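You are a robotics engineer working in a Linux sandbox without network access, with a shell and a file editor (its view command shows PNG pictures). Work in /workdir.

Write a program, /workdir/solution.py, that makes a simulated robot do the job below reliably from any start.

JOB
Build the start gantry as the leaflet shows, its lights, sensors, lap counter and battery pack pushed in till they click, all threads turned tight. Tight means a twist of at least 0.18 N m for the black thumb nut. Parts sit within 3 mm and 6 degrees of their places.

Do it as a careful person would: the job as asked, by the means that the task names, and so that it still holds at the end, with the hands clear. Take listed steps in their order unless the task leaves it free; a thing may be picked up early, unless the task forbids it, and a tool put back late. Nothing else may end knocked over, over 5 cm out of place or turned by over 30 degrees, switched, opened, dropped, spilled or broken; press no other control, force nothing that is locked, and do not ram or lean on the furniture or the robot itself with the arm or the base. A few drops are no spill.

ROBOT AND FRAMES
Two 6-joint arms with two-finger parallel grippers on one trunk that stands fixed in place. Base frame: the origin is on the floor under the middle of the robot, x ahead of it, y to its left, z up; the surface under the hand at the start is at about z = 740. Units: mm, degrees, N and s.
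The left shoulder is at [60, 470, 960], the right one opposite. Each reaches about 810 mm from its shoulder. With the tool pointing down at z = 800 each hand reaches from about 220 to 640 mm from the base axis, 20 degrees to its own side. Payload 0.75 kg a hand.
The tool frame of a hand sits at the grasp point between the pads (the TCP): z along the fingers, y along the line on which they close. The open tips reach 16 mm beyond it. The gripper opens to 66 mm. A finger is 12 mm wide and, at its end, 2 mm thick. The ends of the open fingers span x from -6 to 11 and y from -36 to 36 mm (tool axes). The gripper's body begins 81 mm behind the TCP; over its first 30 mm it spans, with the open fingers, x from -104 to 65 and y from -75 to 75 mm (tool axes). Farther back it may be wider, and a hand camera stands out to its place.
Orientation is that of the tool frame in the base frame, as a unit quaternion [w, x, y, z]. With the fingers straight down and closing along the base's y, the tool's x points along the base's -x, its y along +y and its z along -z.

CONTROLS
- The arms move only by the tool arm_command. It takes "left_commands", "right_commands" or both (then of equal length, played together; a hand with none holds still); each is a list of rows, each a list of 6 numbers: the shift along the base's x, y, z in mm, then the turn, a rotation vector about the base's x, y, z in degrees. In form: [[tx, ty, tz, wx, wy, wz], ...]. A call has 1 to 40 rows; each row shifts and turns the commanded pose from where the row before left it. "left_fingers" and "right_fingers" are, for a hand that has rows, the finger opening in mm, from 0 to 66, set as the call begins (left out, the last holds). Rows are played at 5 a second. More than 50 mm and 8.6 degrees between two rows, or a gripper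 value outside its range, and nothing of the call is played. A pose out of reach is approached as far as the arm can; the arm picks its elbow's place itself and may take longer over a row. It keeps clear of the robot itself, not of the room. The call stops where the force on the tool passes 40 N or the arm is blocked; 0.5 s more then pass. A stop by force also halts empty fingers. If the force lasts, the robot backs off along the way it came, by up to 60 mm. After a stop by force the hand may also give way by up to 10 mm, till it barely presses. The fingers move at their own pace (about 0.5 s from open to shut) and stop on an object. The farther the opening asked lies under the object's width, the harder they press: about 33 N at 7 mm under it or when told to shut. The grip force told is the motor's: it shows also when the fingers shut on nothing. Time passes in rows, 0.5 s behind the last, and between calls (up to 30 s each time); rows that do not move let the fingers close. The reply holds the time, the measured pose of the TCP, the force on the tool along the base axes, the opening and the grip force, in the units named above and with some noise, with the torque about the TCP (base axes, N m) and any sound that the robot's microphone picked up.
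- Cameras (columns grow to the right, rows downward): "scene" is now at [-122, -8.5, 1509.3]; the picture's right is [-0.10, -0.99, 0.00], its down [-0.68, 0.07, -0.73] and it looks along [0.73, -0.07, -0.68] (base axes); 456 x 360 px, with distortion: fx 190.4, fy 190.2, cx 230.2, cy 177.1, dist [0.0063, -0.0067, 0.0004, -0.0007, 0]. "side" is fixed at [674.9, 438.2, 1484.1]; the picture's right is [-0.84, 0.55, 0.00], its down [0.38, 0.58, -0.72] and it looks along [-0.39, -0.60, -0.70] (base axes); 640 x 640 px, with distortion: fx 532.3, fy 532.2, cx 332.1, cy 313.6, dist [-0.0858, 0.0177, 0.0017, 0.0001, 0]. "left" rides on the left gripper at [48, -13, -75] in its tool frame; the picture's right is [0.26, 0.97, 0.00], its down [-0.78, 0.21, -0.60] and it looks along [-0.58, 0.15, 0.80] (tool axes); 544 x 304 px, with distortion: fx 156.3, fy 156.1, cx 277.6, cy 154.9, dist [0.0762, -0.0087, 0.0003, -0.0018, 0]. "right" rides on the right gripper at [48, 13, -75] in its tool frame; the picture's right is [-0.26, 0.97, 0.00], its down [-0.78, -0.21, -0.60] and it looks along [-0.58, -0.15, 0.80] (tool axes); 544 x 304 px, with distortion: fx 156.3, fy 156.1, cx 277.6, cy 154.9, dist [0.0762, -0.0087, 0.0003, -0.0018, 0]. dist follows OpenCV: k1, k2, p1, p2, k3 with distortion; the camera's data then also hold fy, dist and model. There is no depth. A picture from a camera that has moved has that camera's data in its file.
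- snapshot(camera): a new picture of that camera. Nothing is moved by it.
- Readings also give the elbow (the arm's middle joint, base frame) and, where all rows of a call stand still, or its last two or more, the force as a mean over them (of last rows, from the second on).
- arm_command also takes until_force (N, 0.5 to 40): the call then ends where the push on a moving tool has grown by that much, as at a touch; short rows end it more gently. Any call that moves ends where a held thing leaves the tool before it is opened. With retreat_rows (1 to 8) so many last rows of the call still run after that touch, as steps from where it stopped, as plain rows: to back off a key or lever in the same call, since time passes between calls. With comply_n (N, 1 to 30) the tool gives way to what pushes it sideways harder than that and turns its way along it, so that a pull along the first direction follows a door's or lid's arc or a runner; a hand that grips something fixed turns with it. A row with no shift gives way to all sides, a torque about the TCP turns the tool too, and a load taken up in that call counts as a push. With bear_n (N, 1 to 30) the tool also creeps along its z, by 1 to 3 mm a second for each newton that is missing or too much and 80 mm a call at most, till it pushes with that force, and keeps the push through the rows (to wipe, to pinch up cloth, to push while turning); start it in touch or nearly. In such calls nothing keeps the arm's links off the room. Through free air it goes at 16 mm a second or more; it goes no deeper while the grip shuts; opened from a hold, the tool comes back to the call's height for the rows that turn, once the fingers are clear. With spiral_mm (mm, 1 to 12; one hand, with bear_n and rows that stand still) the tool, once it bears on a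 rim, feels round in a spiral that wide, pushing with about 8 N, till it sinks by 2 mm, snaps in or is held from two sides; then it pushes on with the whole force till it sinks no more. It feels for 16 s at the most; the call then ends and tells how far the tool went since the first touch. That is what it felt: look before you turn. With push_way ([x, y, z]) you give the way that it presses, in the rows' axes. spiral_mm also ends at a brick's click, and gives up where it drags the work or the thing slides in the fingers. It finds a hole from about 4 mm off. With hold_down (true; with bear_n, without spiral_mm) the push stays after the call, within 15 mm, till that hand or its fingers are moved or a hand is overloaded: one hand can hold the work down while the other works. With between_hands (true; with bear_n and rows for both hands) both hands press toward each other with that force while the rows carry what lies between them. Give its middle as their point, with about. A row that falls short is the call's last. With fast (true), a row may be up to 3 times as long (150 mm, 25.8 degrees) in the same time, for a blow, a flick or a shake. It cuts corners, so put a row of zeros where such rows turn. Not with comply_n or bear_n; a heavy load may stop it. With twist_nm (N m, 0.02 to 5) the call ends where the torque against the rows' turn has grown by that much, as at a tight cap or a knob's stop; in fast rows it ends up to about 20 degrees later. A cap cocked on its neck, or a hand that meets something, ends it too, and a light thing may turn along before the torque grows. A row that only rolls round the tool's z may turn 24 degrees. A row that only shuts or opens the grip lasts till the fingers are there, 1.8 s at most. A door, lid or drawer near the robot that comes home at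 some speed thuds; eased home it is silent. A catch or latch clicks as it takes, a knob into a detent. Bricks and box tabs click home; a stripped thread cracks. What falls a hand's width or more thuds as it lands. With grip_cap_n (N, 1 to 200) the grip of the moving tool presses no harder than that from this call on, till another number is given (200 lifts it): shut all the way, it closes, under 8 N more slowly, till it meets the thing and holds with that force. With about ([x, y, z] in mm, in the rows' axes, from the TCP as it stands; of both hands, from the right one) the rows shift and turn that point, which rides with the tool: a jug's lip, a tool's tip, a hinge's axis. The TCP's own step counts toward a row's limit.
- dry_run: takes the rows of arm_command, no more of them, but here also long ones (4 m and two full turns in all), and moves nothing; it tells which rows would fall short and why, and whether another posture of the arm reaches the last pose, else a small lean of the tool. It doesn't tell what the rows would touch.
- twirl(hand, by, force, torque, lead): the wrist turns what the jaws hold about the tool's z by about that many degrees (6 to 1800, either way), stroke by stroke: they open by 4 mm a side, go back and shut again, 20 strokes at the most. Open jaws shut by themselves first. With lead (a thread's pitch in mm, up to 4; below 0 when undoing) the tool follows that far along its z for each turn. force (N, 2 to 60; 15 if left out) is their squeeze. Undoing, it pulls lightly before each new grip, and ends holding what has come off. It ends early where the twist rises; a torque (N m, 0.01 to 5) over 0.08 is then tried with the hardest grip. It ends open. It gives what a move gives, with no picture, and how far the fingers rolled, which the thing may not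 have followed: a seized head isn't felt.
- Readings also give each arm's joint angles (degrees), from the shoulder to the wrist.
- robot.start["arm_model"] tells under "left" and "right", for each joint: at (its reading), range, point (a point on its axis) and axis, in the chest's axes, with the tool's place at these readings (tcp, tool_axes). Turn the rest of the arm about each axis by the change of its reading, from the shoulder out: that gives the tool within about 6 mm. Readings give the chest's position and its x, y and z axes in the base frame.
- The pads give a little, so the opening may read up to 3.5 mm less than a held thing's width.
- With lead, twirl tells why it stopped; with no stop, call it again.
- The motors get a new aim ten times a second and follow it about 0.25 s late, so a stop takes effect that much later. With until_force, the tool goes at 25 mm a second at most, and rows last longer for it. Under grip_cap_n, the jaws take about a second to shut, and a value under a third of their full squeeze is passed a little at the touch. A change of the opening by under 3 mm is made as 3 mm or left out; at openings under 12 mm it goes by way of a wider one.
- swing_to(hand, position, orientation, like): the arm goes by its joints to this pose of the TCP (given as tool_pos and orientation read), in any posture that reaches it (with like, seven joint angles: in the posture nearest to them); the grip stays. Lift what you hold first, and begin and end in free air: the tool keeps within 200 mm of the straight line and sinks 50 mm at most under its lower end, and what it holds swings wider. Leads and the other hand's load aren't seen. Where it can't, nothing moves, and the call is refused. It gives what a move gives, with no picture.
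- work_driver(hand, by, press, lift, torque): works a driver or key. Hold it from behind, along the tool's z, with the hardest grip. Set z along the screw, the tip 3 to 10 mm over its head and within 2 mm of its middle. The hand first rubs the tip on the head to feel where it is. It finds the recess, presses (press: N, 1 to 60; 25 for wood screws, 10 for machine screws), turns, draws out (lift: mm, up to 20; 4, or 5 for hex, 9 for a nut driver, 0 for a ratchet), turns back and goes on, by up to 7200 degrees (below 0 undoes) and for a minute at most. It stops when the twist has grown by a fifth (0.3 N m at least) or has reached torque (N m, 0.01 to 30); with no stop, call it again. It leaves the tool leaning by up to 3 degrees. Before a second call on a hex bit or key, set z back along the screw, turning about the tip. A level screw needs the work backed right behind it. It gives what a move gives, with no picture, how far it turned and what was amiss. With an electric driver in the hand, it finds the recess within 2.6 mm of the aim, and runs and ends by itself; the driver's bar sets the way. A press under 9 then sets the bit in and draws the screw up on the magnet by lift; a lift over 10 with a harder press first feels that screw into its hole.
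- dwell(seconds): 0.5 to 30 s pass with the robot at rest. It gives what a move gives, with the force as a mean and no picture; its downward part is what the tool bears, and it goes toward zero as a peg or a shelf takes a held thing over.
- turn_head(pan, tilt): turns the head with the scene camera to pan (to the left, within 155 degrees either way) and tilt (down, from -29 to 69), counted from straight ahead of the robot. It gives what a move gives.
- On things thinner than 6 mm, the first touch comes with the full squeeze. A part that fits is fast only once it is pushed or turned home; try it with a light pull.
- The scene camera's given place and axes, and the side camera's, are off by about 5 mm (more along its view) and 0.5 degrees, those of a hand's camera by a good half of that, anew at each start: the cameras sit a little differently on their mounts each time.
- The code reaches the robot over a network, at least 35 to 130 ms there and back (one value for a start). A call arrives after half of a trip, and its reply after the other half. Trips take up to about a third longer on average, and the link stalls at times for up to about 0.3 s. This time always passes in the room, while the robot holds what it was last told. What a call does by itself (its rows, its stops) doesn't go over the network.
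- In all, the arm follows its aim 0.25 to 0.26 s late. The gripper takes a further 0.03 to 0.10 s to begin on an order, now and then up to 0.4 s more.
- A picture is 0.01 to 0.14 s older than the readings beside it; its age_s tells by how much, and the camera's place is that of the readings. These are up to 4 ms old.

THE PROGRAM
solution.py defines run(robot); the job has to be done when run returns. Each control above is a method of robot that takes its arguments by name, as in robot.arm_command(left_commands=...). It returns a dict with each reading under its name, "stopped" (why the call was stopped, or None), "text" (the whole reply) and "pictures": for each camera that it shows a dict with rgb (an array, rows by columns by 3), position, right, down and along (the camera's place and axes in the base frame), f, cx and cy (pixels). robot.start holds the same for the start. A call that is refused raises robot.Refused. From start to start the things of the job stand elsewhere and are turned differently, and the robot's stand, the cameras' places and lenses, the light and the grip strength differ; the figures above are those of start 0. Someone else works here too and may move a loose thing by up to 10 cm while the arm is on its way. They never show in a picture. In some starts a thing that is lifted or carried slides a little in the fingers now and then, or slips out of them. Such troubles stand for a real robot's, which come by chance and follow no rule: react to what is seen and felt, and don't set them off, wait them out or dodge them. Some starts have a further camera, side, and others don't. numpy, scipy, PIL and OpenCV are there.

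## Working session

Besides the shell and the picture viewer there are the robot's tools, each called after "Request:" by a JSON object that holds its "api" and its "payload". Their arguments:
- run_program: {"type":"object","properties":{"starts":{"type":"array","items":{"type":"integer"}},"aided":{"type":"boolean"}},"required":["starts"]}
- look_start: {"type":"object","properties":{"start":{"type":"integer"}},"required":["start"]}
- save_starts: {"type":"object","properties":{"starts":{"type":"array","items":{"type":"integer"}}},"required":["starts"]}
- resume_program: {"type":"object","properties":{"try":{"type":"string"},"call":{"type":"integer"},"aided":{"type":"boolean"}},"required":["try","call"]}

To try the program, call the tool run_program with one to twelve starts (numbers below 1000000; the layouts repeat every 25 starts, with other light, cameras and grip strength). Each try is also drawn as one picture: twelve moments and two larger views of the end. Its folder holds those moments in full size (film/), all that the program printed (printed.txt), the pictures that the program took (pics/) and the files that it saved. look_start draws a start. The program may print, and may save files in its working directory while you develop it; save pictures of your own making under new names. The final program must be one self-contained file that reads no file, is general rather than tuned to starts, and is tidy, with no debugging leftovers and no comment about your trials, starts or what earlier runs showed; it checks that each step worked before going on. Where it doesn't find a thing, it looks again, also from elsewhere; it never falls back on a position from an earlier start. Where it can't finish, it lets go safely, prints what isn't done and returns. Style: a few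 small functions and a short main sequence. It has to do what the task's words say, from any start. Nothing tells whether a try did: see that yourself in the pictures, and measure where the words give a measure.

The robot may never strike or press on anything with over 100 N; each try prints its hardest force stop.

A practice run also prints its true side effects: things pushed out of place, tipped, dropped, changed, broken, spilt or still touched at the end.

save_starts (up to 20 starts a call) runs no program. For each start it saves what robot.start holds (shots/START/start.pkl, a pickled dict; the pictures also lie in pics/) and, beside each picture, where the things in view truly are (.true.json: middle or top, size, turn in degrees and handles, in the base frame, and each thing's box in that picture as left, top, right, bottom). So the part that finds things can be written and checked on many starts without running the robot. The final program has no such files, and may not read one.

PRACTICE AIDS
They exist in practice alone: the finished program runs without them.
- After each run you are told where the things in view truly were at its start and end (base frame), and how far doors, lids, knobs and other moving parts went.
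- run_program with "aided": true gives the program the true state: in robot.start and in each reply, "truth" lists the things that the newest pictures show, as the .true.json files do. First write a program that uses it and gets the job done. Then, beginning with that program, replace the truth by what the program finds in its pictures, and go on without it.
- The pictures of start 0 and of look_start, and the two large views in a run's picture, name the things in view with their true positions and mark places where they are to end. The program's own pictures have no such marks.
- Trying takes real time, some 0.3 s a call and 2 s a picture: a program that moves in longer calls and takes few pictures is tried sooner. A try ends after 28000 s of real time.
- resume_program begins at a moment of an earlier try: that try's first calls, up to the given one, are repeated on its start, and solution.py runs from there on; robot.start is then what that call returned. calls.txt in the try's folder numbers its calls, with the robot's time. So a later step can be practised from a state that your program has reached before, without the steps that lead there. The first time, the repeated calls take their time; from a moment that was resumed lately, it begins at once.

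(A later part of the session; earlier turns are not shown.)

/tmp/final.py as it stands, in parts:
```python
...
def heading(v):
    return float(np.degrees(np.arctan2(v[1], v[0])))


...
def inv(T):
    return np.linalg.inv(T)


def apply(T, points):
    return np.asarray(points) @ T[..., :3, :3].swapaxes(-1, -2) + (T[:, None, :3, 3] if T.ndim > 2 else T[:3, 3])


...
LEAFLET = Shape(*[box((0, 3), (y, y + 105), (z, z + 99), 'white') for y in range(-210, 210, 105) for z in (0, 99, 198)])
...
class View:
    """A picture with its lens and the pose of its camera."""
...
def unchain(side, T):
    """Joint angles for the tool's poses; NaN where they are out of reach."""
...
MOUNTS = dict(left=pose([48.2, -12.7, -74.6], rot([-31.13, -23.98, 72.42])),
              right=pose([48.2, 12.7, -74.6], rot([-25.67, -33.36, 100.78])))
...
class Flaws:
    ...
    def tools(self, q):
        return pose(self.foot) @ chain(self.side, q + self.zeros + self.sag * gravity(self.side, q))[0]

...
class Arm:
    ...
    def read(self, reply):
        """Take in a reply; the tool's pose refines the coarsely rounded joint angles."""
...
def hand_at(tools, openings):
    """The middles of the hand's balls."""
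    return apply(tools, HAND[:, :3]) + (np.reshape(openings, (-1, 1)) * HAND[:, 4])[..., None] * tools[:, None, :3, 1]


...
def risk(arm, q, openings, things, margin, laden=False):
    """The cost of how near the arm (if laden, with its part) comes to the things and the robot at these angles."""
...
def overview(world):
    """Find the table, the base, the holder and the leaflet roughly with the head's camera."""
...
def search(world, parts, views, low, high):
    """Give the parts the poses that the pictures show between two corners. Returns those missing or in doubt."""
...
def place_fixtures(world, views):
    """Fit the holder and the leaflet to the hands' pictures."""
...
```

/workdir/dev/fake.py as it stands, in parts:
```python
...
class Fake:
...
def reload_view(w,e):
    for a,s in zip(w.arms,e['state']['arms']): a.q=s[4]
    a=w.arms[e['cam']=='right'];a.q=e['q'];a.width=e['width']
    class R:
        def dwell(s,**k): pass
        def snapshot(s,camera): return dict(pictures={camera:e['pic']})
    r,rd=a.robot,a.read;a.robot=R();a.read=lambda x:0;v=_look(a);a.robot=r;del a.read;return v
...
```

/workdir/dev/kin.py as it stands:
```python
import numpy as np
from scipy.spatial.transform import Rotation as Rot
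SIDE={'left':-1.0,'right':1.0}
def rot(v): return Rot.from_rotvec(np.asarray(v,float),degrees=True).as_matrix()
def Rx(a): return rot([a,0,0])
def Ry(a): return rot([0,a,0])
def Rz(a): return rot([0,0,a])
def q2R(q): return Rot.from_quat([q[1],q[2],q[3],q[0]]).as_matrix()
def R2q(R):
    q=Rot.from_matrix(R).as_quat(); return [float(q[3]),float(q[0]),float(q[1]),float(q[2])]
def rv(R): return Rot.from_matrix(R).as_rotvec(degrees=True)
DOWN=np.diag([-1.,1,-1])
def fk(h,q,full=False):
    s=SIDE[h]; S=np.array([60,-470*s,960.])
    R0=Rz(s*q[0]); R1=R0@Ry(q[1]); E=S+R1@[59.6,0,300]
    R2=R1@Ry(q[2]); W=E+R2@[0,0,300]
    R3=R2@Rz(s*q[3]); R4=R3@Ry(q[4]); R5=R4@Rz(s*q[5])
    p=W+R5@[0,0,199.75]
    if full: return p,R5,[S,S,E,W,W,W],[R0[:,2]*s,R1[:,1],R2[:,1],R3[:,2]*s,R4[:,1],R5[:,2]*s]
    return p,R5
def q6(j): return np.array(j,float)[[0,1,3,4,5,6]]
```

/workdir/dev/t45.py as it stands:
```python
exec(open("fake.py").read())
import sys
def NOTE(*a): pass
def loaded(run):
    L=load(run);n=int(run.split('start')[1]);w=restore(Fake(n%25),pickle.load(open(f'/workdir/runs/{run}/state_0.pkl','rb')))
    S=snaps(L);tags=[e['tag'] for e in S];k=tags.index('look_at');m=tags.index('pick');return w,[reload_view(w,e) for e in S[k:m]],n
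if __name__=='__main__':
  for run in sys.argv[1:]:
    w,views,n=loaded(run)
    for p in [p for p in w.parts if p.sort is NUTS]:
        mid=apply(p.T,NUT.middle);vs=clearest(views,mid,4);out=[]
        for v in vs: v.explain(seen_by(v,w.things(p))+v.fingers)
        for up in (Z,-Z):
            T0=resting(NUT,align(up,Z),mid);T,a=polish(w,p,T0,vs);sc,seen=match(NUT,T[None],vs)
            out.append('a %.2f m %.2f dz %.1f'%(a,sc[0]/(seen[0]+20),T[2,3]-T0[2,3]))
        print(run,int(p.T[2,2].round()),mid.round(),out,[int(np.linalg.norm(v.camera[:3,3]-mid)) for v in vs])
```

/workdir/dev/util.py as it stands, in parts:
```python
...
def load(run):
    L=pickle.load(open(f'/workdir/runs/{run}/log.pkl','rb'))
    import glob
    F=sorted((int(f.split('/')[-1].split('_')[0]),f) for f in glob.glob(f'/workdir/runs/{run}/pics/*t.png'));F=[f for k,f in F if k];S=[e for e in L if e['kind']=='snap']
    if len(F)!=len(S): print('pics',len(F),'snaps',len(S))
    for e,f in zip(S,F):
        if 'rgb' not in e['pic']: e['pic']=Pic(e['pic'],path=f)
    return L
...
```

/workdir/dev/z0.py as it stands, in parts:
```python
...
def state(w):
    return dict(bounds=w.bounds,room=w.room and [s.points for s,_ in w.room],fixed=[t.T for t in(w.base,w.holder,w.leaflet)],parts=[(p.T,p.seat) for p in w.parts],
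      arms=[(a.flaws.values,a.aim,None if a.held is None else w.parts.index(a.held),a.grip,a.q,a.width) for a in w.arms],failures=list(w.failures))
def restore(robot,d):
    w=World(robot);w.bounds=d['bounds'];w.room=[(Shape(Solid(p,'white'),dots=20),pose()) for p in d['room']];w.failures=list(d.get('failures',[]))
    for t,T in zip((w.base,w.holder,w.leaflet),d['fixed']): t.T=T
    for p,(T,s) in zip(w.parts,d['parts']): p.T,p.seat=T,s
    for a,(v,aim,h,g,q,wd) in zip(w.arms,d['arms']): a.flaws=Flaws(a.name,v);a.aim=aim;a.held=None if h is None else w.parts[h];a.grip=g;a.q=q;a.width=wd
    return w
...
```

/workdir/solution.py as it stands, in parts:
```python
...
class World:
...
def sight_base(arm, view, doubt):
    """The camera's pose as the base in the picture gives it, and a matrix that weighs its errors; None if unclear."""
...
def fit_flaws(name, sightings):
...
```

```bash
cd /workdir/dev; cat refind.py; cat fake.py; cat bench.py | head -60; sed -n 1021,1107p ../solution.py
```

```text
"""refind.py RUN first last : searches again for the lost part in these snaps"""
exec(open("fake.py").read())
import sys
run=sys.argv[1];a,b=map(int,sys.argv[2:4]);S=snaps(load(run));n=int(run.split('start')[1])
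w=restore(Fake(n%25),S[a]['state']);w.room=w.room[:3];name=sys.argv[4]
T=[x for x in S[a]['truth'] if name in x['name']];print([(x['centre'],x['tilt']) for x in T])
part=[p for p in w.parts if name in p.sort.name and p.seat is None][int(sys.argv[5]) if len(sys.argv)>5 else 0];part.losses=1;near=part.middle
V=[reload_view(w,e) for e in S[a:b+1]];t=time.process_time()
search(w,[part],V,near-150,near+150);print('cpu',time.process_time()-t,part.quality,None if part.T is None else (part.middle,angle(part.T[:3,2],Z),part.T[:3,2]))
ims=[]
for v in V[:4]:
    sc=seen_by(v,[(part.shape,part.T)]*(part.T is not None)+w.things(part))+v.fingers
    im=draw(v,sc,[0]*(part.T is not None),1.6);ev=cv2.resize(cv2.cvtColor(np.uint8(v.evidence[part.sort.colour].astype(int)+127),cv2.COLOR_GRAY2RGB),im.shape[1::-1]);ims+=[im,ev]
mont(ims,2,'../v/a.png')
exec(open("lib.py").read())
exec(open('z0.py').read().replace("open('notes.txt','w',buffering=1)","__import__('sys').stdout"))
class Fake:
    class Refused(Exception): pass
    def __init__(s,n=1): s.start=pickle.load(open(f'/workdir/shots/{n}/start.pkl','rb'));s.n=s.t=0
    def turn_head(s,**k): pass
    def snapshot(s,camera): s.pic=s.start['pictures'][camera];return s.start
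import util
def reload_view(w,e):
    for a,s in zip(w.arms,e['state']['arms']): a.q=s[4]
    a=w.arms[e['cam']=='right'];a.q=e['q'];a.width=e['width']
    class R:
        def dwell(s,**k): pass
        def snapshot(s,camera): return dict(pictures={camera:e['pic']})
    r,rd=a.robot,a.read;a.robot=R();a.read=lambda x:0;v=_look(a);a.robot=r;del a.read;return v
def surveyed(run):
    L=load(run);n=int(run.split('start')[1]);w=restore(Fake(n%25),pickle.load(open(f'/workdir/runs/{run}/state_survey.pkl','rb')));w.room=w.room[:3]
    S=snaps(L);k=[e['tag'] for e in S].index('look_at');return w,[reload_view(w,e) for e in S[k:]],n
def truths(run):
    import re
    txt=open(f'/workdir/runs/{run}/printed.txt').read()
    return util.truth(int(run.split('start')[1]))
"""bench.py RUN... : finds all parts again from a run's first pictures"""
exec(open("t45.py").read().split("if __name__")[0])
NAMES={'gantry beam':'beam','gantry post':'post','black thumb nut':'thumb nut','red start light':'red light','yellow start light':'yellow light','green start light':'green light'}
_locate=locate;F=[]
def locate(w,p,place,views):
    r=_locate(w,p,place,views);F.append((p.sort,r,R[0]));return r
R=[None]
def NOTE(*a):
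    if a[0]=='    locate': R[0]=a[-1]
for run in sys.argv[1:]:
    if run.startswith('019'): w,V,n=surveyed(run);place_fixtures(w,V)
    else: w,V,n=loaded(run)
    t=time.process_time();F.clear();low,high=w.bounds-[[45],[0]]
    d=search(w,w.parts,V,low,high);tr=util.truth(n%25);b=[x for x in tr if x['name']=='start line base'][0]['centre'];M=pose([b[0],b[1],740])@inv(w.base.T);out=[]
    for sort in SORTS:
        C=[x for x in tr if NAMES.get(x['name'],x['name'])==sort.name];s=sort.name[:3]+':'
        for _,(q,T,sure),rv in [f for f in F if f[0] is sort]:
            if T is None: continue
            es=[np.linalg.norm(x['centre']-apply(M@T,sort.shape.middle)) for x in C] or [0];e=min(es);used=any(p.T is T for p in w.parts)
            if used:
                s+=' %.2f'%q+'' +('' if sure else '?')+('/%.2f'%rv.max() if len(rv) and rv.max()>q-0.15 else '')+('!!%.0f'%e if e>3.5 else '')
                if C and abs(angle(T[:3,2],Z)-C[int(np.argmin(es))]['tilt'])>4: s+='!!tilt%.0f(%d)'%(angle(T[:3,2],Z),C[int(np.argmin(es))]['tilt'])
                if sort in(COUNTERS,BATTERIES) and T[2,:3]@sort.rests[0][0]<0.9: s+=' x'+str(T[:3,0].round(1))
            elif q>0.4: s+=' [%.2f%s]'%(q,' ok!' if e<10 else '')
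        out.append(s+' MISSING'*sum(p.T is None and p.sort is sort for p in w.parts))
    print(run[4:],len(V),'cpu %.0f'%(time.process_time()-t),' '.join(out),flush=True)
def patch_sizes(mask):
    mask = cv2.morphologyEx(np.uint8(mask), cv2.MORPH_OPEN, np.ones((3, 3)))
    _, labels, stats, _ = cv2.connectedComponentsWithStats(mask)
    return stats[labels, cv2.CC_STAT_AREA] * (labels > 0)


def find_table(world, view):
    """Find the table's bounds, and with them the walls behind it and to its right."""
    plane = grid(np.arange(150, 950, 5), np.arange(-850, 650, 5), TABLE)[:, :, 0]
    view.balance(plane[20:90:3, 80:230:3].reshape(-1, 3))
    red, green, blue = cv2.split(view.sample(view.project(plane)))
    top = plane[patch_sizes((green > 1.17 * red) & (green > 1.1 * blue)) > 500]
    low, high = world.bounds = np.percentile(top, [0.2, 99.8], 0)
    solids = [box((high[0], 1500), (-1500, 1500), (0, 2000), 'white'),
              box((-500, 1500), (-1500, low[1]), (0, 2000), 'white'),
              box((0, 1500), (-1500, 1500), (0, TABLE), 'table')]
    world.room = [(Shape(solid, dots=20), pose()) for solid in solids]


def overview(world):
    """Find the table, the base, the holder and the leaflet roughly with the head's camera."""
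    world.robot.turn_head(pan=-5, tilt=48)
    view = View(world.robot.snapshot(camera='scene')['pictures']['scene'])
    find_table(world, view)
    low, high = world.bounds
    places = grid(np.arange(low[0], high[0] - 140, 15), np.arange(low[1], high[1], 15), TABLE).reshape(-1, 3)
    looks = [(BLURRED_BASE, pose()), (HOLDER, pose()), (LEAFLET_FOOT, EASEL)]
    for thing, (shape, tilt) in zip([world.base, world.holder, world.leaflet], looks):
        poses = pose(places) @ tilt
        poses = poses[np.argsort(-match(shape, poses, [view])[0])[:3]]
        thing.T = climb(shape, poses, [view], [8, 8, 0, 0, 0, 2], 12)[0]


# ---------------------------------------------------------------- calibration

# place from the base's middle (y toward the arm's own side), azimuth, lean and roll
STATIONS = [((-60, 60, 155), 30, 15, 0), ((-40, 110, 145), -10, 25, -35), ((-70, 20, 140), 75, 20, 50),
            ((-90, 40, 155), 0, 55, 0), ((-20, 90, 140), 40, 5, -60), ((-50, 70, 140), 60, 30, 160)]


def sight_base(arm, view, doubt):
    """The camera's pose as the base in the picture gives it, and a matrix that weighs its errors; None if unclear."""
    base, camera = arm.world.base.T, view.camera
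    if doubt:
        values = arm.flaws.values + doubt * np.random.default_rng(0).normal(size=(250, 21)) * Flaws.SPREAD
        cameras = np.array([f.tools(arm.q[None])[0] @ f.mount for f in [Flaws(arm.name, v) for v in values]])
        poses = camera @ inv(cameras) @ base
        poses = poses[np.argsort(-match(BLURRED_BASE, poses, [view])[0])[:5]]
        camera = base @ inv(climb(BLURRED_BASE, poses, [view], [8, 8, 8, 2, 2, 3], 12, 20)[0]) @ camera
    x, covariance, counts = fit_edges([view], lambda x: [[(BASE, inv(nudged(camera, x)) @ base)] + view.fingers], [0],
                                      [8, 8, 8, 4, 4, 4], (6, 4, 2, 2), 3)
    if counts[0, 0] > 120 and counts[0, 1] > 0.65:
        return nudged(camera, x), np.linalg.cholesky(inv(covariance + np.diag(np.repeat([0.15, 0.04], 3) ** 2))).T


def fit_flaws(name, sightings):
    q, cameras, weights = map(np.array, zip(*sightings))

    def misfit(x):
        flaws = Flaws(name, x * Flaws.SPREAD)
        return np.r_[(weights @ difference(flaws.tools(q) @ flaws.mount, cameras)[..., None]).ravel(), x]

    return Flaws(name, least_squares(misfit, np.zeros(21), loss='soft_l1', f_scale=2).x * Flaws.SPREAD)


def calibrate(arm):
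    """Learn the arm's flaws from pictures of the base in several postures."""
    take_turn(arm)
    sightings = []
    for count, (place, azimuth, lean, roll) in enumerate(STATIONS * 2):
        if count >= len(STATIONS) == len(sightings):
            break
        place = arm.world.base.T[:3, 3] + np.multiply(place, [1, -arm.side, 1])
        places = place + np.outer(np.arange(0, 150, 15), unit((shoulder(arm.side) - place) * [1, 1, 0]))
        tools = pose(places, aimed(arm.side * azimuth, lean, arm.side * roll))
        q = arm.flaws.joints(tools)
        costs = strain(q) + risk(arm, np.nan_to_num(q), 66, arm.world.obstacles(), 25) + 0.2 * np.arange(len(q))
        if costs.min() < BLOCKED:
            travel(arm, tools[costs.argmin()])
            sighting = sight_base(arm, look(arm), [1, 0.5, 0.3, 0][min(len(sightings), 3)])
            if sighting:
                sightings.append((arm.q, *sighting))
                arm.flaws = fit_flaws(arm.name, sightings)
    if len(sightings) < 4:
        raise Trouble(f'the {arm.name} hand does not see the base well enough')
```

```bash
cd /workdir/dev; cat lib.py; cat util.py | head -60; sed -n 655,770p ../solution.py; grep -n "class View" -A45 ../solution.py | head -80; python3 - <<'E'
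import json,glob,numpy as np,os
fs=sorted(glob.glob('/workdir/runs/037_start337/pics/*.json'))
for k,f in enumerate(fs):
    n=int(os.path.basename(f).split('_')[0])
    if 0<n<150:
        j=json.load(open(f))
        print(os.path.basename(f), np.round(j['position']), np.round(j['along'],2))
E
```

```text
import glob as _g
for _f in sorted(_g.glob('/workdir/dev/src/[a-k]_*.py')): exec(compile(open(_f).read(),_f,'exec'))
import pickle
from util import load,snaps,mont,ortho,q6
import kin
np.set_printoptions(precision=2,suppress=True,linewidth=170)
def draw(view,things,fitted,k=3,boxx=None,spacing=1.5):
    im=cv2.resize(np.clip(view.rgb,0,255).astype(np.uint8),None,fx=k,fy=k,interpolation=cv2.INTER_CUBIC)
    for w in fitted:
        _,px,_,_=outline(view,things,w,spacing)
        for u,v in (px+0.5)*k-0.5: cv2.circle(im,(int(round(u*8)),int(round(v*8))),6,(255,0,255),-1,cv2.LINE_AA,3)
    if boxx is not None:
        x0,y0,x1,y1=[int(max(0,b)*k) for b in boxx]; im=im[y0:y1,x0:x1]
    return im
def toolpose(r,h): return pose(r[h+'_tool_pos'],kin.q2R(r[h+'_orientation']))
import pickle,cv2,numpy as np
class Pic(dict):
    def __missing__(s,k): return cv2.imread(s['path'])[:,:,::-1].copy()
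def load(run):
    L=pickle.load(open(f'/workdir/runs/{run}/log.pkl','rb'))
    import glob
    F=sorted((int(f.split('/')[-1].split('_')[0]),f) for f in glob.glob(f'/workdir/runs/{run}/pics/*t.png'));F=[f for k,f in F if k];S=[e for e in L if e['kind']=='snap']
    if len(F)!=len(S): print('pics',len(F),'snaps',len(S))
    for e,f in zip(S,F):
        if 'rgb' not in e['pic']: e['pic']=Pic(e['pic'],path=f)
    return L
def snaps(L,tag=None): return [e for e in L if e['kind']=='snap' and (tag is None or e['tag']==tag)]
def mont(ims,cols,path,k=1,labels=None):
    ims=[cv2.resize(np.ascontiguousarray(i),None,fx=k,fy=k,interpolation=cv2.INTER_CUBIC) for i in ims]
    H=max(i.shape[0] for i in ims);W=max(i.shape[1] for i in ims)
    rows=(len(ims)+cols-1)//cols
    M=np.zeros((rows*H,cols*W,3),np.uint8)
    for n,i in enumerate(ims):
        y,x=n//cols*H,n%cols*W
        M[y:y+i.shape[0],x:x+i.shape[1]]=i
        cv2.putText(M,str(labels[n] if labels else n),(x+3,y+14),0,0.5,(255,0,255),1)
    cv2.imwrite(path,M[:,:,::-1])
from kin import *
np.set_printoptions(precision=2,suppress=True,linewidth=170)
def camRt(p): return np.array([p['right'],p['down'],p['along']]).T, np.array(p['position'])
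def K(p): return np.array([[p['f'],0,p['cx']],[0,p.get('fy',p['f']),p['cy']],[0,0,1]])
def proj(p,X,Rt=None):
    R,t=Rt or camRt(p)
    c=(np.asarray(X,float)-t)@R
    x=c[...,0]/c[...,2];y=c[...,1]/c[...,2];r2=x*x+y*y
    k1,k2,p1,p2,k3=p['dist']
    g=1+k1*r2+k2*r2*r2+k3*r2**3
    u=x*g+2*p1*x*y+p2*(r2+2*x*x);v=y*g+p1*(r2+2*y*y)+2*p2*x*y
    o=np.stack([u*p['f']+p['cx'],v*p.get('fy',p['f'])+p['cy']],-1)
    o[(c[...,2]<=1)|(r2>6)]=-1e4
    return o
def ortho(p,x0,x1,y0,y1,z,res=0.5,Rt=None):
    xs=np.arange(x1,x0,-res);ys=np.arange(y1,y0,-res)
    X=np.stack(list(np.meshgrid(xs,ys,indexing='ij'))+[np.full((len(xs),len(ys)),z)],-1)
    m=proj(p,X,Rt).astype(np.float32)
    return cv2.remap(p['rgb'],m[...,0],m[...,1],cv2.INTER_CUBIC)
def plot(panels,cols,path,W=320,H=260):
    """panels: list of (title,[(x,y,colour,line)])"""
    ims=[]
    for title,series in panels:
        im=np.full((H,W,3),255,np.uint8);xs=np.concatenate([s[0] for s in series]);ys=np.concatenate([s[1] for s in series])
        x0,x1,y0,y1=xs.min(),xs.max()+1e-9,ys.min(),ys.max()+1e-9
        f=lambda x,y:np.c_[30+(np.asarray(x)-x0)/(x1-x0)*(W-40),H-20-(np.asarray(y)-y0)/(y1-y0)*(H-45)].round().astype(np.int32)
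        if y0<0<y1: cv2.polylines(im,[f([x0,x1],[0,0])],False,(200,200,200))
        if x0<0<x1: cv2.polylines(im,[f([0,0],[y0,y1])],False,(200,200,200))
        for x,y,c,l in series:
            P=f(x,y)
            if l: cv2.polylines(im,[P],False,c,1,cv2.LINE_AA)
            for p in P: cv2.circle(im,tuple(int(k) for k in p),2,c,-1)
        for t,p in(('%.2f'%y1,(0,32)),('%.2f'%y0,(0,H-22)),('%.2f'%x0,(25,H-4)),('%.2f'%x1,(W-45,H-4)),(title,(70,14))): cv2.putText(im,t,p,0,0.4,(0,0,0),1)
        ims.append(im)
    mont(ims,cols,path,labels=['']*len(ims))
def truth(s):
    import json,glob
    out=[]
class Flaws:
    """How an arm differs from its readings: joint zeros, sag, the place of its foot and its camera's seat."""

    SPREAD = np.r_[1.2, 0.7, 0.7, 3, 3, 3, 0.01, 0.1, 0.15, 0.7, 0.7, 0.7, 14, 12, 4, 2, 2, 4, 0.3, 0.3, 0.3]

    def __init__(self, name, values=np.zeros(21)):
        self.side, self.values = SIDES[name], values
        self.zeros, self.sag, self.foot = values[:6], values[6:12], values[12:15]
        self.mount = MOUNTS[name] @ pose(values[15:18], rot(values[18:]))

    def tools(self, q):
        return pose(self.foot) @ chain(self.side, q + self.zeros + self.sag * gravity(self.side, q))[0]

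    def joints(self, tools):
        q = unchain(self.side, pose(-self.foot) @ tools.reshape(-1, 4, 4)) - self.zeros
        return q - self.sag * gravity(self.side, np.nan_to_num(q))


class Arm:
    """One arm.

    `aim` is its commanded pose where that is known, `grip` the pose of the held part in the tool's frame, and `table`
    the colour that the table has in its camera.
    """

    def __init__(self, world, name):
        self.world, self.robot, self.name, self.side = world, world.robot, name, SIDES[name]
        self.flaws, self.aim, self.held, self.grip = Flaws(name), None, None, None
        self.way, self.trim, self.trims, self.clicked, self.table = 0, 0, 0, False, None
        self.read(self.robot.start)

    def read(self, reply):
        """Take in a reply; the tool's pose refines the coarsely rounded joint angles."""
        q = np.delete(np.array(reply[self.name + '_joint angles'], float), 2)
        turn = Rotation.from_quat(np.roll(reply[self.name + '_orientation'], -1)).as_matrix()
        told, weights = pose(reply[self.name + '_tool_pos'], turn), np.repeat([0.4, 0.7], 3)
        J = jacobian(self.side, q, told[:3, 3]) * weights[:, None]
        self.q = q + np.linalg.solve(J.T @ J + np.eye(6), J.T @ (weights * difference(told, chain(self.side, q)[0][0])))
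        self.width, self.force = reply[self.name + '_grip_width'], np.array(reply[self.name + '_force'])
        self.moment = np.array(reply[self.name + '_moment'])
        self.clicked |= bool(re.search('heard.*(snap|click)', reply['text']))
        if self.held and self.width < 12:
            part, self.held, self.aim = self.held, None, None
            part.T, part.fallen = self.tool @ self.grip, True
            raise Lost(part, 'has slipped out of the fingers')
        return reply

    @property
    def tool(self):
        return self.flaws.tools(self.q[None])[0]

    def command(self, rows, **options):
        try:
            reply = self.robot.arm_command(**{self.name + '_commands': np.asarray(rows).tolist()}, **options)
        except self.robot.Refused as refusal:
            raise Trouble(str(refusal)) from refusal
        if self.read(reply)['stopped'] or 'out of reach' in reply['text']:
            self.aim = None
            raise Stopped(reply['stopped'] or f'the {self.name} arm falls short')

    def fingers(self, opening, rows=3):
        if self.aim is None:
            self.relax()
        self.command(np.zeros((rows, 6)), **{self.name + '_fingers': float(np.clip(opening, 0, 66))})

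    def eased(self, q, way=0):
        """The commands that bring the joints to q as they move that way, or let them hang there at rest."""
        moments = gravity(self.side, q)
        return q - DROOP * moments + way * (PLAY + GRIND * np.abs(moments)) + self.trim

    def relax(self):
        """Stop pushing and hang where the arm is. This makes the commanded pose known, too."""
        aim, self.aim = chain(self.side, self.eased(self.q))[0][0], chain(self.side, self.q)[0][0]
        turn = np.roll(Rotation.from_matrix(aim[:3, :3]).as_quat(), 1)
        with suppress(self.robot.Refused):
            reply = self.robot.swing_to(hand=self.name, position=aim[:3, 3].tolist(), orientation=turn.tolist(),
                                        like=np.insert(self.q, 2, 0).tolist())
            if not self.read(reply)['stopped']:
                self.aim = aim

    def play(self, commands, **options):
        """Send joint commands as rows, split where they are too long, and see that the arm keeps up."""
        if self.aim is None:
            self.relax()
        aims = [self.aim]
        for goal in chain(self.side, commands)[0]:
            step = difference(goal, aims[-1])
            parts = int(max(np.linalg.norm(step[:3]) / 45, np.linalg.norm(step[3:]) / 8.4)) + 1
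            aims += list(nudged(aims[-1], np.outer(np.arange(1, parts + 1) / parts, step)))
        for first in range(0, len(aims) - 1, 40):
            batch = np.array(aims[first:first + 41])
            self.command(difference(batch[1:], batch[:-1]), **options)
            self.aim = batch[-1]
            lag = difference(chain(self.side, self.eased(self.q))[0][0], self.aim)
            if np.linalg.norm(lag * [1, 1, 1, 4, 4, 4]) > 36 + 2.5 * max(self.force[2], 0):
                self.aim = None
                raise Stopped(f'the {self.name} arm is held back')

    def follow(self, path, **options):
        """Move through joint angles, each joint's command leading by its play."""
        steps = np.diff(np.vstack([self.q, path]), axis=0)
        commands = self.eased(path, np.where(np.abs(steps) > 0.02, np.sign(steps), 0))
        self.play(np.vstack([commands, commands[-1]]), **options)

    def between(self, start, goal, pace=1.0):
        """Joint angles from start to goal in steps that fit into rows, slowing down at the end."""
        tools = chain(self.side, np.linspace(start, goal, 21))[0]
        steps = difference(tools[1:], tools[:-1]).reshape(-1, 2, 3)
        count = int(20 * (np.linalg.norm(steps, axis=2) / [32, 6]).max() / pace) + 1
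        shares = np.r_[np.arange(1, count), count - 0.3, count] / count
        return start + np.outer(shares, goal - start)


# ---------------------------------------------------------------- the workplace and the room in it

class Trouble(Exception):
347:class View:
348-    """A picture with its lens and the pose of its camera."""
349-
350-    def __init__(self, picture, camera=None):
351-        self.rgb = np.asarray(picture['rgb'], np.float32)
352-        self.focal = np.array([picture['f'], picture.get('fy', picture['f'])])
353-        self.centre = np.array([picture['cx'], picture['cy']])
354-        self.lens = np.array(picture.get('dist', np.zeros(5)), float)
355-        axes = np.column_stack([picture['right'], picture['down'], picture['along']])
356-        self.camera = pose(picture['position'], Rotation.from_matrix(axes).as_matrix()) if camera is None else camera
357-        self.size = np.array(self.rgb.shape[1::-1])
358-
359-    def pixels(self, points):
360-        """Pixels of points given in the camera's frame."""
361-        depth = np.maximum(points[..., 2], 1e-3)
362-        x, y = points[..., 0] / depth, points[..., 1] / depth
363-        k1, k2, p1, p2, k3 = self.lens
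364-        r2 = np.minimum(x * x + y * y, 5.0)
365-        gain = 1 + r2 * (k1 + r2 * (k2 + r2 * k3))
366-        bent = [x * gain + 2 * p1 * x * y + p2 * (r2 + 2 * np.minimum(x * x, 5)),
367-                y * gain + 2 * p2 * x * y + p1 * (r2 + 2 * np.minimum(y * y, 5))]
368-        return np.where(points[..., 2:] > 1, np.stack(bent, -1) * self.focal + self.centre, -1e4)
369-
370-    def project(self, points):
371-        return self.pixels(apply(inv(self.camera), points))
372-
373-    def rays(self, pixels):
374-        """Unit rays through pixels, in the camera's frame."""
375-        goal = (np.asarray(pixels, float) - self.centre) / self.focal
376-        flat = goal.copy()
377-        for _ in range(8):
378-            ahead = np.concatenate([flat, np.ones_like(flat[..., :1])], -1)
379-            flat += 0.85 * (goal - (self.pixels(10 * ahead) - self.centre) / self.focal)
380-        return unit(np.concatenate([flat, np.ones_like(flat[..., :1])], -1))
381-
382-    def inside(self, pixels, margin=2):
383-        return ((pixels >= margin) & (pixels <= self.size - 1 - margin)).all(-1)
384-
385-    def sample(self, pixels, image=None):
386-        grid = pixels.astype(np.float32)
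387-        return cv2.remap(self.rgb if image is None else image, grid[..., 0], grid[..., 1], cv2.INTER_CUBIC,
388-                         borderMode=cv2.BORDER_REPLICATE)
389-
390-    def balance(self, table, usual=None):
391-        """Take out the colour cast, so that the points `table` have the table's colour, and class the pixels.
392-
007_scene.json [-126.   -7. 1502.] [ 0.67 -0.06 -0.74]
011_left.json [323.  14. 956.] [ 0.74 -0.25 -0.63]
015_left.json [325.  43. 932.] [ 0.85  0.   -0.53]
020_left.json [314. -18. 948.] [ 0.64 -0.32 -0.7 ]
025_left.json [264. -38. 897.] [ 0.97  0.25 -0.04]
031_left.json [403.  82. 952.] [ 0.13 -0.66 -0.74]
036_left.json [394.   5. 973.] [-0.08  0.08 -0.99]
042_right.json [ 324. -149.  954.] [ 0.74  0.25 -0.63]
045_right.json [ 322. -183.  935.] [ 0.86  0.06 -0.51]
050_right.json [ 314. -120.  946.] [ 0.64  0.37 -0.67]
056_right.json [259. -99. 898.] [ 0.99 -0.14 -0.02]
061_right.json [ 410. -210.  952.] [ 0.09  0.66 -0.75]
066_right.json [ 390. -133.  972.] [-0.02 -0.11 -0.99]
071_left.json [208. 305. 977.] [ 0.4  -0.09 -0.91]
075_left.json [350. 273. 978.] [ 0.38  0.13 -0.92]
080_left.json [527. 322. 984.] [ 0.14 -0.03 -0.99]
083_left.json [557. 185. 987.] [ 0.11 -0.11 -0.99]
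087_left.json [490. 158. 985.] [-0.22 -0.04 -0.98]
090_left.json [348. 119. 985.] [-0.19  0.06 -0.98]
095_left.json [215. -10. 978.] [ 0.38 -0.07 -0.92]
098_left.json [358. -42. 980.] [ 0.36  0.13 -0.92]
103_left.json [538.   6. 982.] [ 0.11 -0.03 -0.99]
108_right.json [ 364. -240.  979.] [ 0.42  0.13 -0.9 ]
111_right.json [ 244. -274.  979.] [ 0.31  0.32 -0.89]
115_right.json [ 214. -322.  979.] [ 0.42 -0.08 -0.9 ]
118_right.json [ 363. -318.  977.] [ 0.42 -0.08 -0.9 ]
121_right.json [ 507. -516.  977.] [ 0.42  0.15 -0.89]
125_right.json [ 441. -452.  983.] [ 0.09 -0.11 -0.99]
128_right.json [ 354. -516.  983.] [-0.14  0.12 -0.98]
132_right.json [ 498. -562.  856.] [ 0.63  0.55 -0.55]
139_right.json [506. -20. 832.] [ 0.61 -0.56 -0.56]
146_right.json [ 557. -372.  875.] [-0.29  0.66 -0.69]
```

```bash
cd /workdir/dev; cat > t82.py <<'E'
exec(open("fake.py").read())
import json,glob,sys
def rebuilt(w,run,lo,hi):
    V=[]
    for f in sorted(glob.glob(f'/workdir/runs/{run}/pics/*t.json')):
        n,cam=os.path.basename(f)[:-5].split('_');n=int(n)
        if not lo<=n<=hi: continue
        p=json.load(open(f));p['rgb']=cv2.imread(f[:-4]+'png')[:,:,::-1].copy();a=w.arms[cam=='right']
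        T=View(p).camera@inv(MOUNTS[cam]);q=unchain(a.side,T[None])[0]
        v=reload_view(w,dict(state=state(w),cam=cam,q=q,width=66,pic=p));v.n=n;v.q=q;v.arm=a;V.append(v)
    return V
d=pickle.load(open('/workdir/runs/039_start337/state_0.pkl','rb'))
w=restore(Fake(12),d);w.room=w.room[:3];good=w.leaflet.T.copy();goodparts=[p.T.copy() for p in w.parts]
print('replay: leaflet',good[:3,3],heading(good[:3,0]),'base',w.base.T[:3,3],'bounds',w.bounds)
if __name__=='__main__':
    class R:
        def turn_head(s,**k): pass
        def snapshot(s,camera):
            p=json.load(open('/workdir/runs/037_start337/pics/007_scene.json'));p['rgb']=cv2.imread('/workdir/runs/037_start337/pics/007_scene.png')[:,:,::-1].copy();return dict(pictures=dict(scene=p))
    w.robot=R();b=w.base.T;overview(w);print('overview: leaflet',w.leaflet.T[:3,3],heading(w.leaflet.T[:3,0]),'base',w.base.T[:3,3],'holder',w.holder.T[:3,3]);w.base.T=b
    for p in w.parts: p.T=None
    V=rebuilt(w,'037_start337',71,128);place_fixtures(w,V);print('fitted: leaflet',w.leaflet.T[:3,3],heading(w.leaflet.T[:3,0]))
    low,high=w.bounds-[[45],[0]];dd=search(w,w.parts,V,low,high);print([(p.sort.name,p.quality) for p in dd])
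    for v in rebuilt(w,'037_start337',128,330):
        c=[risk(v.arm,v.q[None],66,[(LEAFLET,T)],20)[0] for T in (good,w.leaflet.T)]
        if max(c)>0.02: print(v.n,np.round(c,2),apply(inv(good),hand_at(v.arm.flaws.tools(v.q[None]),66)[0][[19,20]]))
E
python3 t82.py
```

```text
replay: leaflet [ 541.59 -295.34  740.18] -0.604050577573251 base [445.68 -66.53 740.  ] bounds [[ 220. -635.  740.]
 [ 750.  380.  740.]]
overview: leaflet [ 548.38 -289.06  740.  ] -1.8304350136761514 base [445.74 -66.63 740.  ] holder [ 380.54 -342.27  740.  ]
fitted: leaflet [ 542.83 -287.92  740.13] -0.6414617155750008
    locate beam 4 [1.2, 1.2, 1.2, 1.2, 1.2, 1.2] [1.2, 1.2, 1.2, 1.2]
  found beam [(1.21, 1, 330, -95, 748)]
    locate lap counter 4 [0.7, 0.8, 0.4, 0.3, 0.5, 0.9, 0.7, 0.5, 0.5, 0.5, 0.4, 0.4, 0.7] [0.7, 0.4, 0.3, 0.5, 0.7, 0.5, 0.5, 0.5, 0.4, 0.4, 0.7]
  found lap counter [(0.87, 1, 414, -336, 767)]
    locate battery pack 4 [1.2, 1.2, 0.5, 0.5, 0.5, 0.6, 0.8, 0.8] [0.5, 0.5, 0.5, 0.6, 0.8, 0.8]
  found battery pack [(1.24, 1, 496, -311, 750)]
    locate red light 4 [1.2, 1.2, 0.5, 0.4, 0.2, 0.3] [0.4, 0.2, 0.3]
  found red light [(1.24, 1, 277, -410, 752)]
    locate yellow light 4 [1.3, 1.3, 1.3, 0.3, 0.4, 0.4] [0.3, 0.4, 0.4]
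  found yellow light [(1.27, 1, 446, -480, 753)]
    locate green light 3 [1.2, 1.2, 1.2, 0.5, 0.4, 0.4] [0.5, 0.4, 0.4]
  found green light [(1.22, 1, 286, -308, 751)]
    locate lane sensor 4 [1.3, 1.3, 1.3, 0.5, 0.5, 0.6] [0.5, 0.5, 0.6]
    locate lane sensor 4 [1.3, 1.3, 1.3, 0.6, 0.4, 0.6] [0.6, 0.4, 0.6]
  found lane sensor [(1.3, 1, 392, -490, 750), (1.26, 1, 304, 107, 750)]
    locate post 3 [0.9, -0.1, -0.2, -0.3, -0.3, -0.3] [-0.1, -0.2, -0.3, -0.3, -0.3]
    locate post 2 [1.0, 0.4, 0.2, 0.1, -0.1, -0.2] [0.4, 0.2, 0.1, -0.1, -0.2]
  found post [(0.91, 1, 496, 199, 792), (1.03, 1, 346, 189, 793)]
    locate thumb nut 4 [1.3, 0.9, 0.8, 1.0, 0.9, 0.9] [0.9, 0.8, 1.0, 0.9, 0.9]
    locate thumb nut 4 [1.3, 0.9, 0.9, 0.7, 0.8, 0.9] [0.9, 0.9, 0.7, 0.8, 0.9]
  found thumb nut [(1.32, 1, 408, 220, 748), (1.31, 1, 457, 272, 747)]
[]
132 [0.04 0.  ] [[  23.39 -230.87   71.21]
 [ -23.04 -197.81   34.82]]
139 [0.4  0.88] [[ 21.21 228.81  18.54]
 [ 24.99 229.82  86.05]]
146 [0.37 0.31] [[-15.93  14.54  64.85]
 [-32.41 -41.4   30.61]]
179 [2.55 9.43] [[ -3.01 216.42 152.92]
 [-20.3  158.64 122.35]]
200 [0.66 0.58] [[  -9.81 -196.09  158.9 ]
 [  21.76 -253.76  174.72]]
248 [0.18 0.14] [[ -52.62 -216.51  130.12]
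 [ -75.09 -162.28   96.55]]
311 [0.45 0.9 ] [[ 27.31 230.8   22.29]
 [ 31.25 231.79  89.79]]
```

```bash
cd /workdir/dev; sed -n 390,425p ../solution.py; cat > t83.py <<'E'
exec(open("t82.py").read().split("if __name__")[0])
RUN='037_start337'
class R:
    def turn_head(s,**k): pass
    def snapshot(s,camera):
        p=json.load(open(f'/workdir/runs/{RUN}/pics/007_scene.json'));p['rgb']=cv2.imread(f'/workdir/runs/{RUN}/pics/007_scene.png')[:,:,::-1].copy();return dict(pictures=dict(scene=p))
ref=[a.flaws.values for a in w.arms]
w=World(Fake(12));w.robot=R();overview(w)
for a,(lo,hi),r in zip(w.arms,[(11,36),(42,66)],ref):
    S=[]
    for n in range(lo,hi+1):
        for v in rebuilt(w,RUN,n,n):
            s=sight_base(a,v,[1,0.5,0.3,0][min(len(S),3)]);print(n,s is not None,v.table,a.table)
            if s: S.append((v.q,*s));a.flaws=fit_flaws(a.name,S)
    print(a.flaws.values-r)
V=rebuilt(w,RUN,71,128);print([v.table.round() for v in V]);place_fixtures(w,V);print('fitted: leaflet',w.leaflet.T[:3,3],heading(w.leaflet.T[:3,0]))
low,high=w.bounds-[[45],[0]];dd=search(w,w.parts,V,low,high);print([(p.sort.name,p.quality) for p in dd])
E
python3 t83.py
```

```text
    def balance(self, table, usual=None):
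        """Take out the colour cast, so that the points `table` have the table's colour, and class the pixels.

        `usual` is how the table looks to this camera; where that is not known yet, the greenest points tell it.
        """
        pixels = self.project(table)
        seen = self.sample(pixels[self.inside(pixels)][None])[0]
        seen = seen[seen[:, 1] > 60]
        tone = np.percentile(greenness(seen), 85) if usual is None else greenness(usual)
        seen = seen[np.abs(greenness(seen) - tone) < 0.1]
        self.table = np.median(seen, 0) if len(seen) > 30 or usual is None else usual
        self.rgb *= (PALETTE[CODE['table']] / self.table).astype(np.float32)
        self.likeness = classify(self.rgb)
        self.explain([])

    def explain(self, things):
        """Rate each pixel for each colour from -100 to 100; with 0 where known things hide it or account for it."""
        self.evidence = self.likeness.copy()
        for shape, T in things:
            masks = {}
            for solid in shape.solids:
                pixels = self.pixels(apply(T, solid.points))
                if (pixels > -1e4).all():
                    mask = masks.setdefault(solid.colour, np.zeros(self.rgb.shape[:2], np.uint8))
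                    cv2.fillConvexPoly(mask, cv2.convexHull(pixels.round().astype(np.int32)), 1)
            for colour, mask in masks.items():
                mask = cv2.dilate(mask, np.ones((3, 3), np.uint8))
                if colour == CODE['plate']:
                    mask &= self.likeness[colour] > -50
                for image in self.evidence[:CODE['red']] if colour < CODE['red'] else self.evidence[colour:colour + 1]:
                    image[(mask > 0) & (image > 0)] = 0
                if colour == CODE['hand']:
                    self.evidence[:, mask > 0] = 0


def seen_by(view, things):
replay: leaflet [ 541.59 -295.34  740.18] -0.604050577573251 base [445.68 -66.53 740.  ] bounds [[ 220. -635.  740.]
 [ 750.  380.  740.]]
11 True [131.71 157.02 129.73] [131.71 157.02 129.73]
15 True [121.2  145.02 119.6 ] [131.71 157.02 129.73]
20 True [117.24 139.93 115.2 ] [131.71 157.02 129.73]
25 True [139.07 165.55 137.14] [131.71 157.02 129.73]
31 True [119.39 141.82 116.6 ] [131.71 157.02 129.73]
36 True [123.49 147.39 122.65] [131.71 157.02 129.73]
[ 0.8   0.01 -0.31 -0.    0.05 -0.12  0.    0.02  0.01 -0.02  0.24 -0.11  6.29  5.4  -0.09  0.18  0.3   0.2   0.04 -0.01 -0.01]
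42 True [133.62 153.83 124.83] [133.62 153.83 124.83]
45 True [113.91 130.46 105.18] [133.62 153.83 124.83]
50 True [126.22 145.88 118.14] [133.62 153.83 124.83]
56 True [141.79 163.21 131.84] [133.62 153.83 124.83]
61 True [121.67 140.36 114.41] [133.62 153.83 124.83]
66 True [120.29 137.35 112.38] [133.62 153.83 124.83]
[-0.88  0.22  0.01 -0.03 -0.   -0.04 -0.   -0.03 -0.02 -0.29 -0.16  0.02 -7.33  5.58 -0.22 -0.   -0.1   0.12  0.05 -0.04 -0.03]
[array([116., 138., 115.], dtype=float32), array([121., 146., 120.], dtype=float32), array([131., 157., 129.], dtype=float32), array([127., 152., 126.], dtype=float32), array([124., 147., 123.], dtype=float32), array([125., 149., 125.], dtype=float32), array([118., 141., 117.], dtype=float32), array([119., 142., 117.], dtype=float32), array([116., 138., 113.], dtype=float32), array([109., 125., 101.], dtype=float32), array([128., 147., 119.], dtype=float32), array([113., 131., 105.], dtype=float32), array([106., 124.,  98.], dtype=float32), array([ 94., 109.,  86.], dtype=float32), array([100., 116.,  92.], dtype=float32), array([102., 118.,  94.], dtype=float32)]
fitted: leaflet [ 548.64 -287.14  739.96] -1.3984732561326603
    locate beam 4 [1.2, 1.2, 1.2, 1.2, 1.2, 1.2] [1.2, 1.2, 1.2]
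  found beam [(1.21, 1, 329, -94, 748)]
    locate lap counter 4 [0.2, -0.0, -0.0, -0.1, 0.0, 0.2, 0.1, -0.1, 0.0, 0.1, 0.3, 0.2, 0.2] [0.2, -0.0, -0.1, 0.0, 0.2, 0.1, -0.1, 0.1, 0.2, 0.2]
    locate lap counter 4 [0.7, 0.7, 0.3, 0.2, 0.5, 0.9, 0.7, 0.7, 0.2, 0.5, 0.4, 0.4, 0.7] [0.7, 0.3, 0.2, 0.5, 0.7, 0.2, 0.5, 0.4, 0.4, 0.7]
  found lap counter [(0.3, 0, 572, -317, 777), (0.85, 1, 408, -337, 765)]
    locate battery pack 4 [1.2, 1.2, 0.5, 0.8, 0.7, 0.6, 0.8, 0.8] [0.5, 0.8, 0.7, 0.6, 0.8, 0.8]
  found battery pack [(1.25, 1, 491, -312, 749)]
    locate red light 4 [1.3, 1.3, 0.6, 0.6, 0.3, 0.4] [0.6, 0.3, 0.4]
  found red light [(1.26, 1, 270, -408, 751)]
    locate yellow light 4 [1.3, 1.3, 1.3, 0.3, 0.4, 0.4] [0.3, 0.4, 0.4]
  found yellow light [(1.28, 1, 438, -481, 752)]
    locate green light 3 [1.2, 1.2, 1.2, 0.6, 0.5, 0.4] [0.6, 0.5, 0.4]
  found green light [(1.19, 1, 281, -306, 752)]
    locate lane sensor 4 [1.3, 1.3, 1.3, 0.5, 0.3, 0.6] [0.5, 0.3, 0.6]
    locate lane sensor 4 [1.3, 1.3, 1.3, 0.4, 0.4, 0.6] [0.4, 0.4, 0.6]
  found lane sensor [(1.29, 1, 385, -490, 750), (1.27, 1, 306, 108, 750)]
    locate post 3 [0.9, -0.1, -0.2, -0.2, -0.3, -0.4] [-0.1, -0.2, -0.2, -0.3, -0.4]
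    locate post 2 [1.0, 0.2, 0.3, 0.1, 0.2, -0.2] [0.2, 0.3, 0.1, 0.2, -0.2]
  found post [(0.9, 1, 500, 198, 792), (1.01, 1, 350, 191, 793)]
    locate thumb nut 4 [1.3, 0.8, 0.8, 0.8, 0.9, 0.9] [0.8, 0.8, 0.8, 0.9, 0.9]
    locate thumb nut 4 [1.2, 0.9, 0.9, 0.9, 0.6, 0.9] [0.9, 0.9, 0.9, 0.6, 0.9]
  found thumb nut [(1.27, 1, 412, 220, 747), (1.24, 1, 463, 271, 747)]
[]
```

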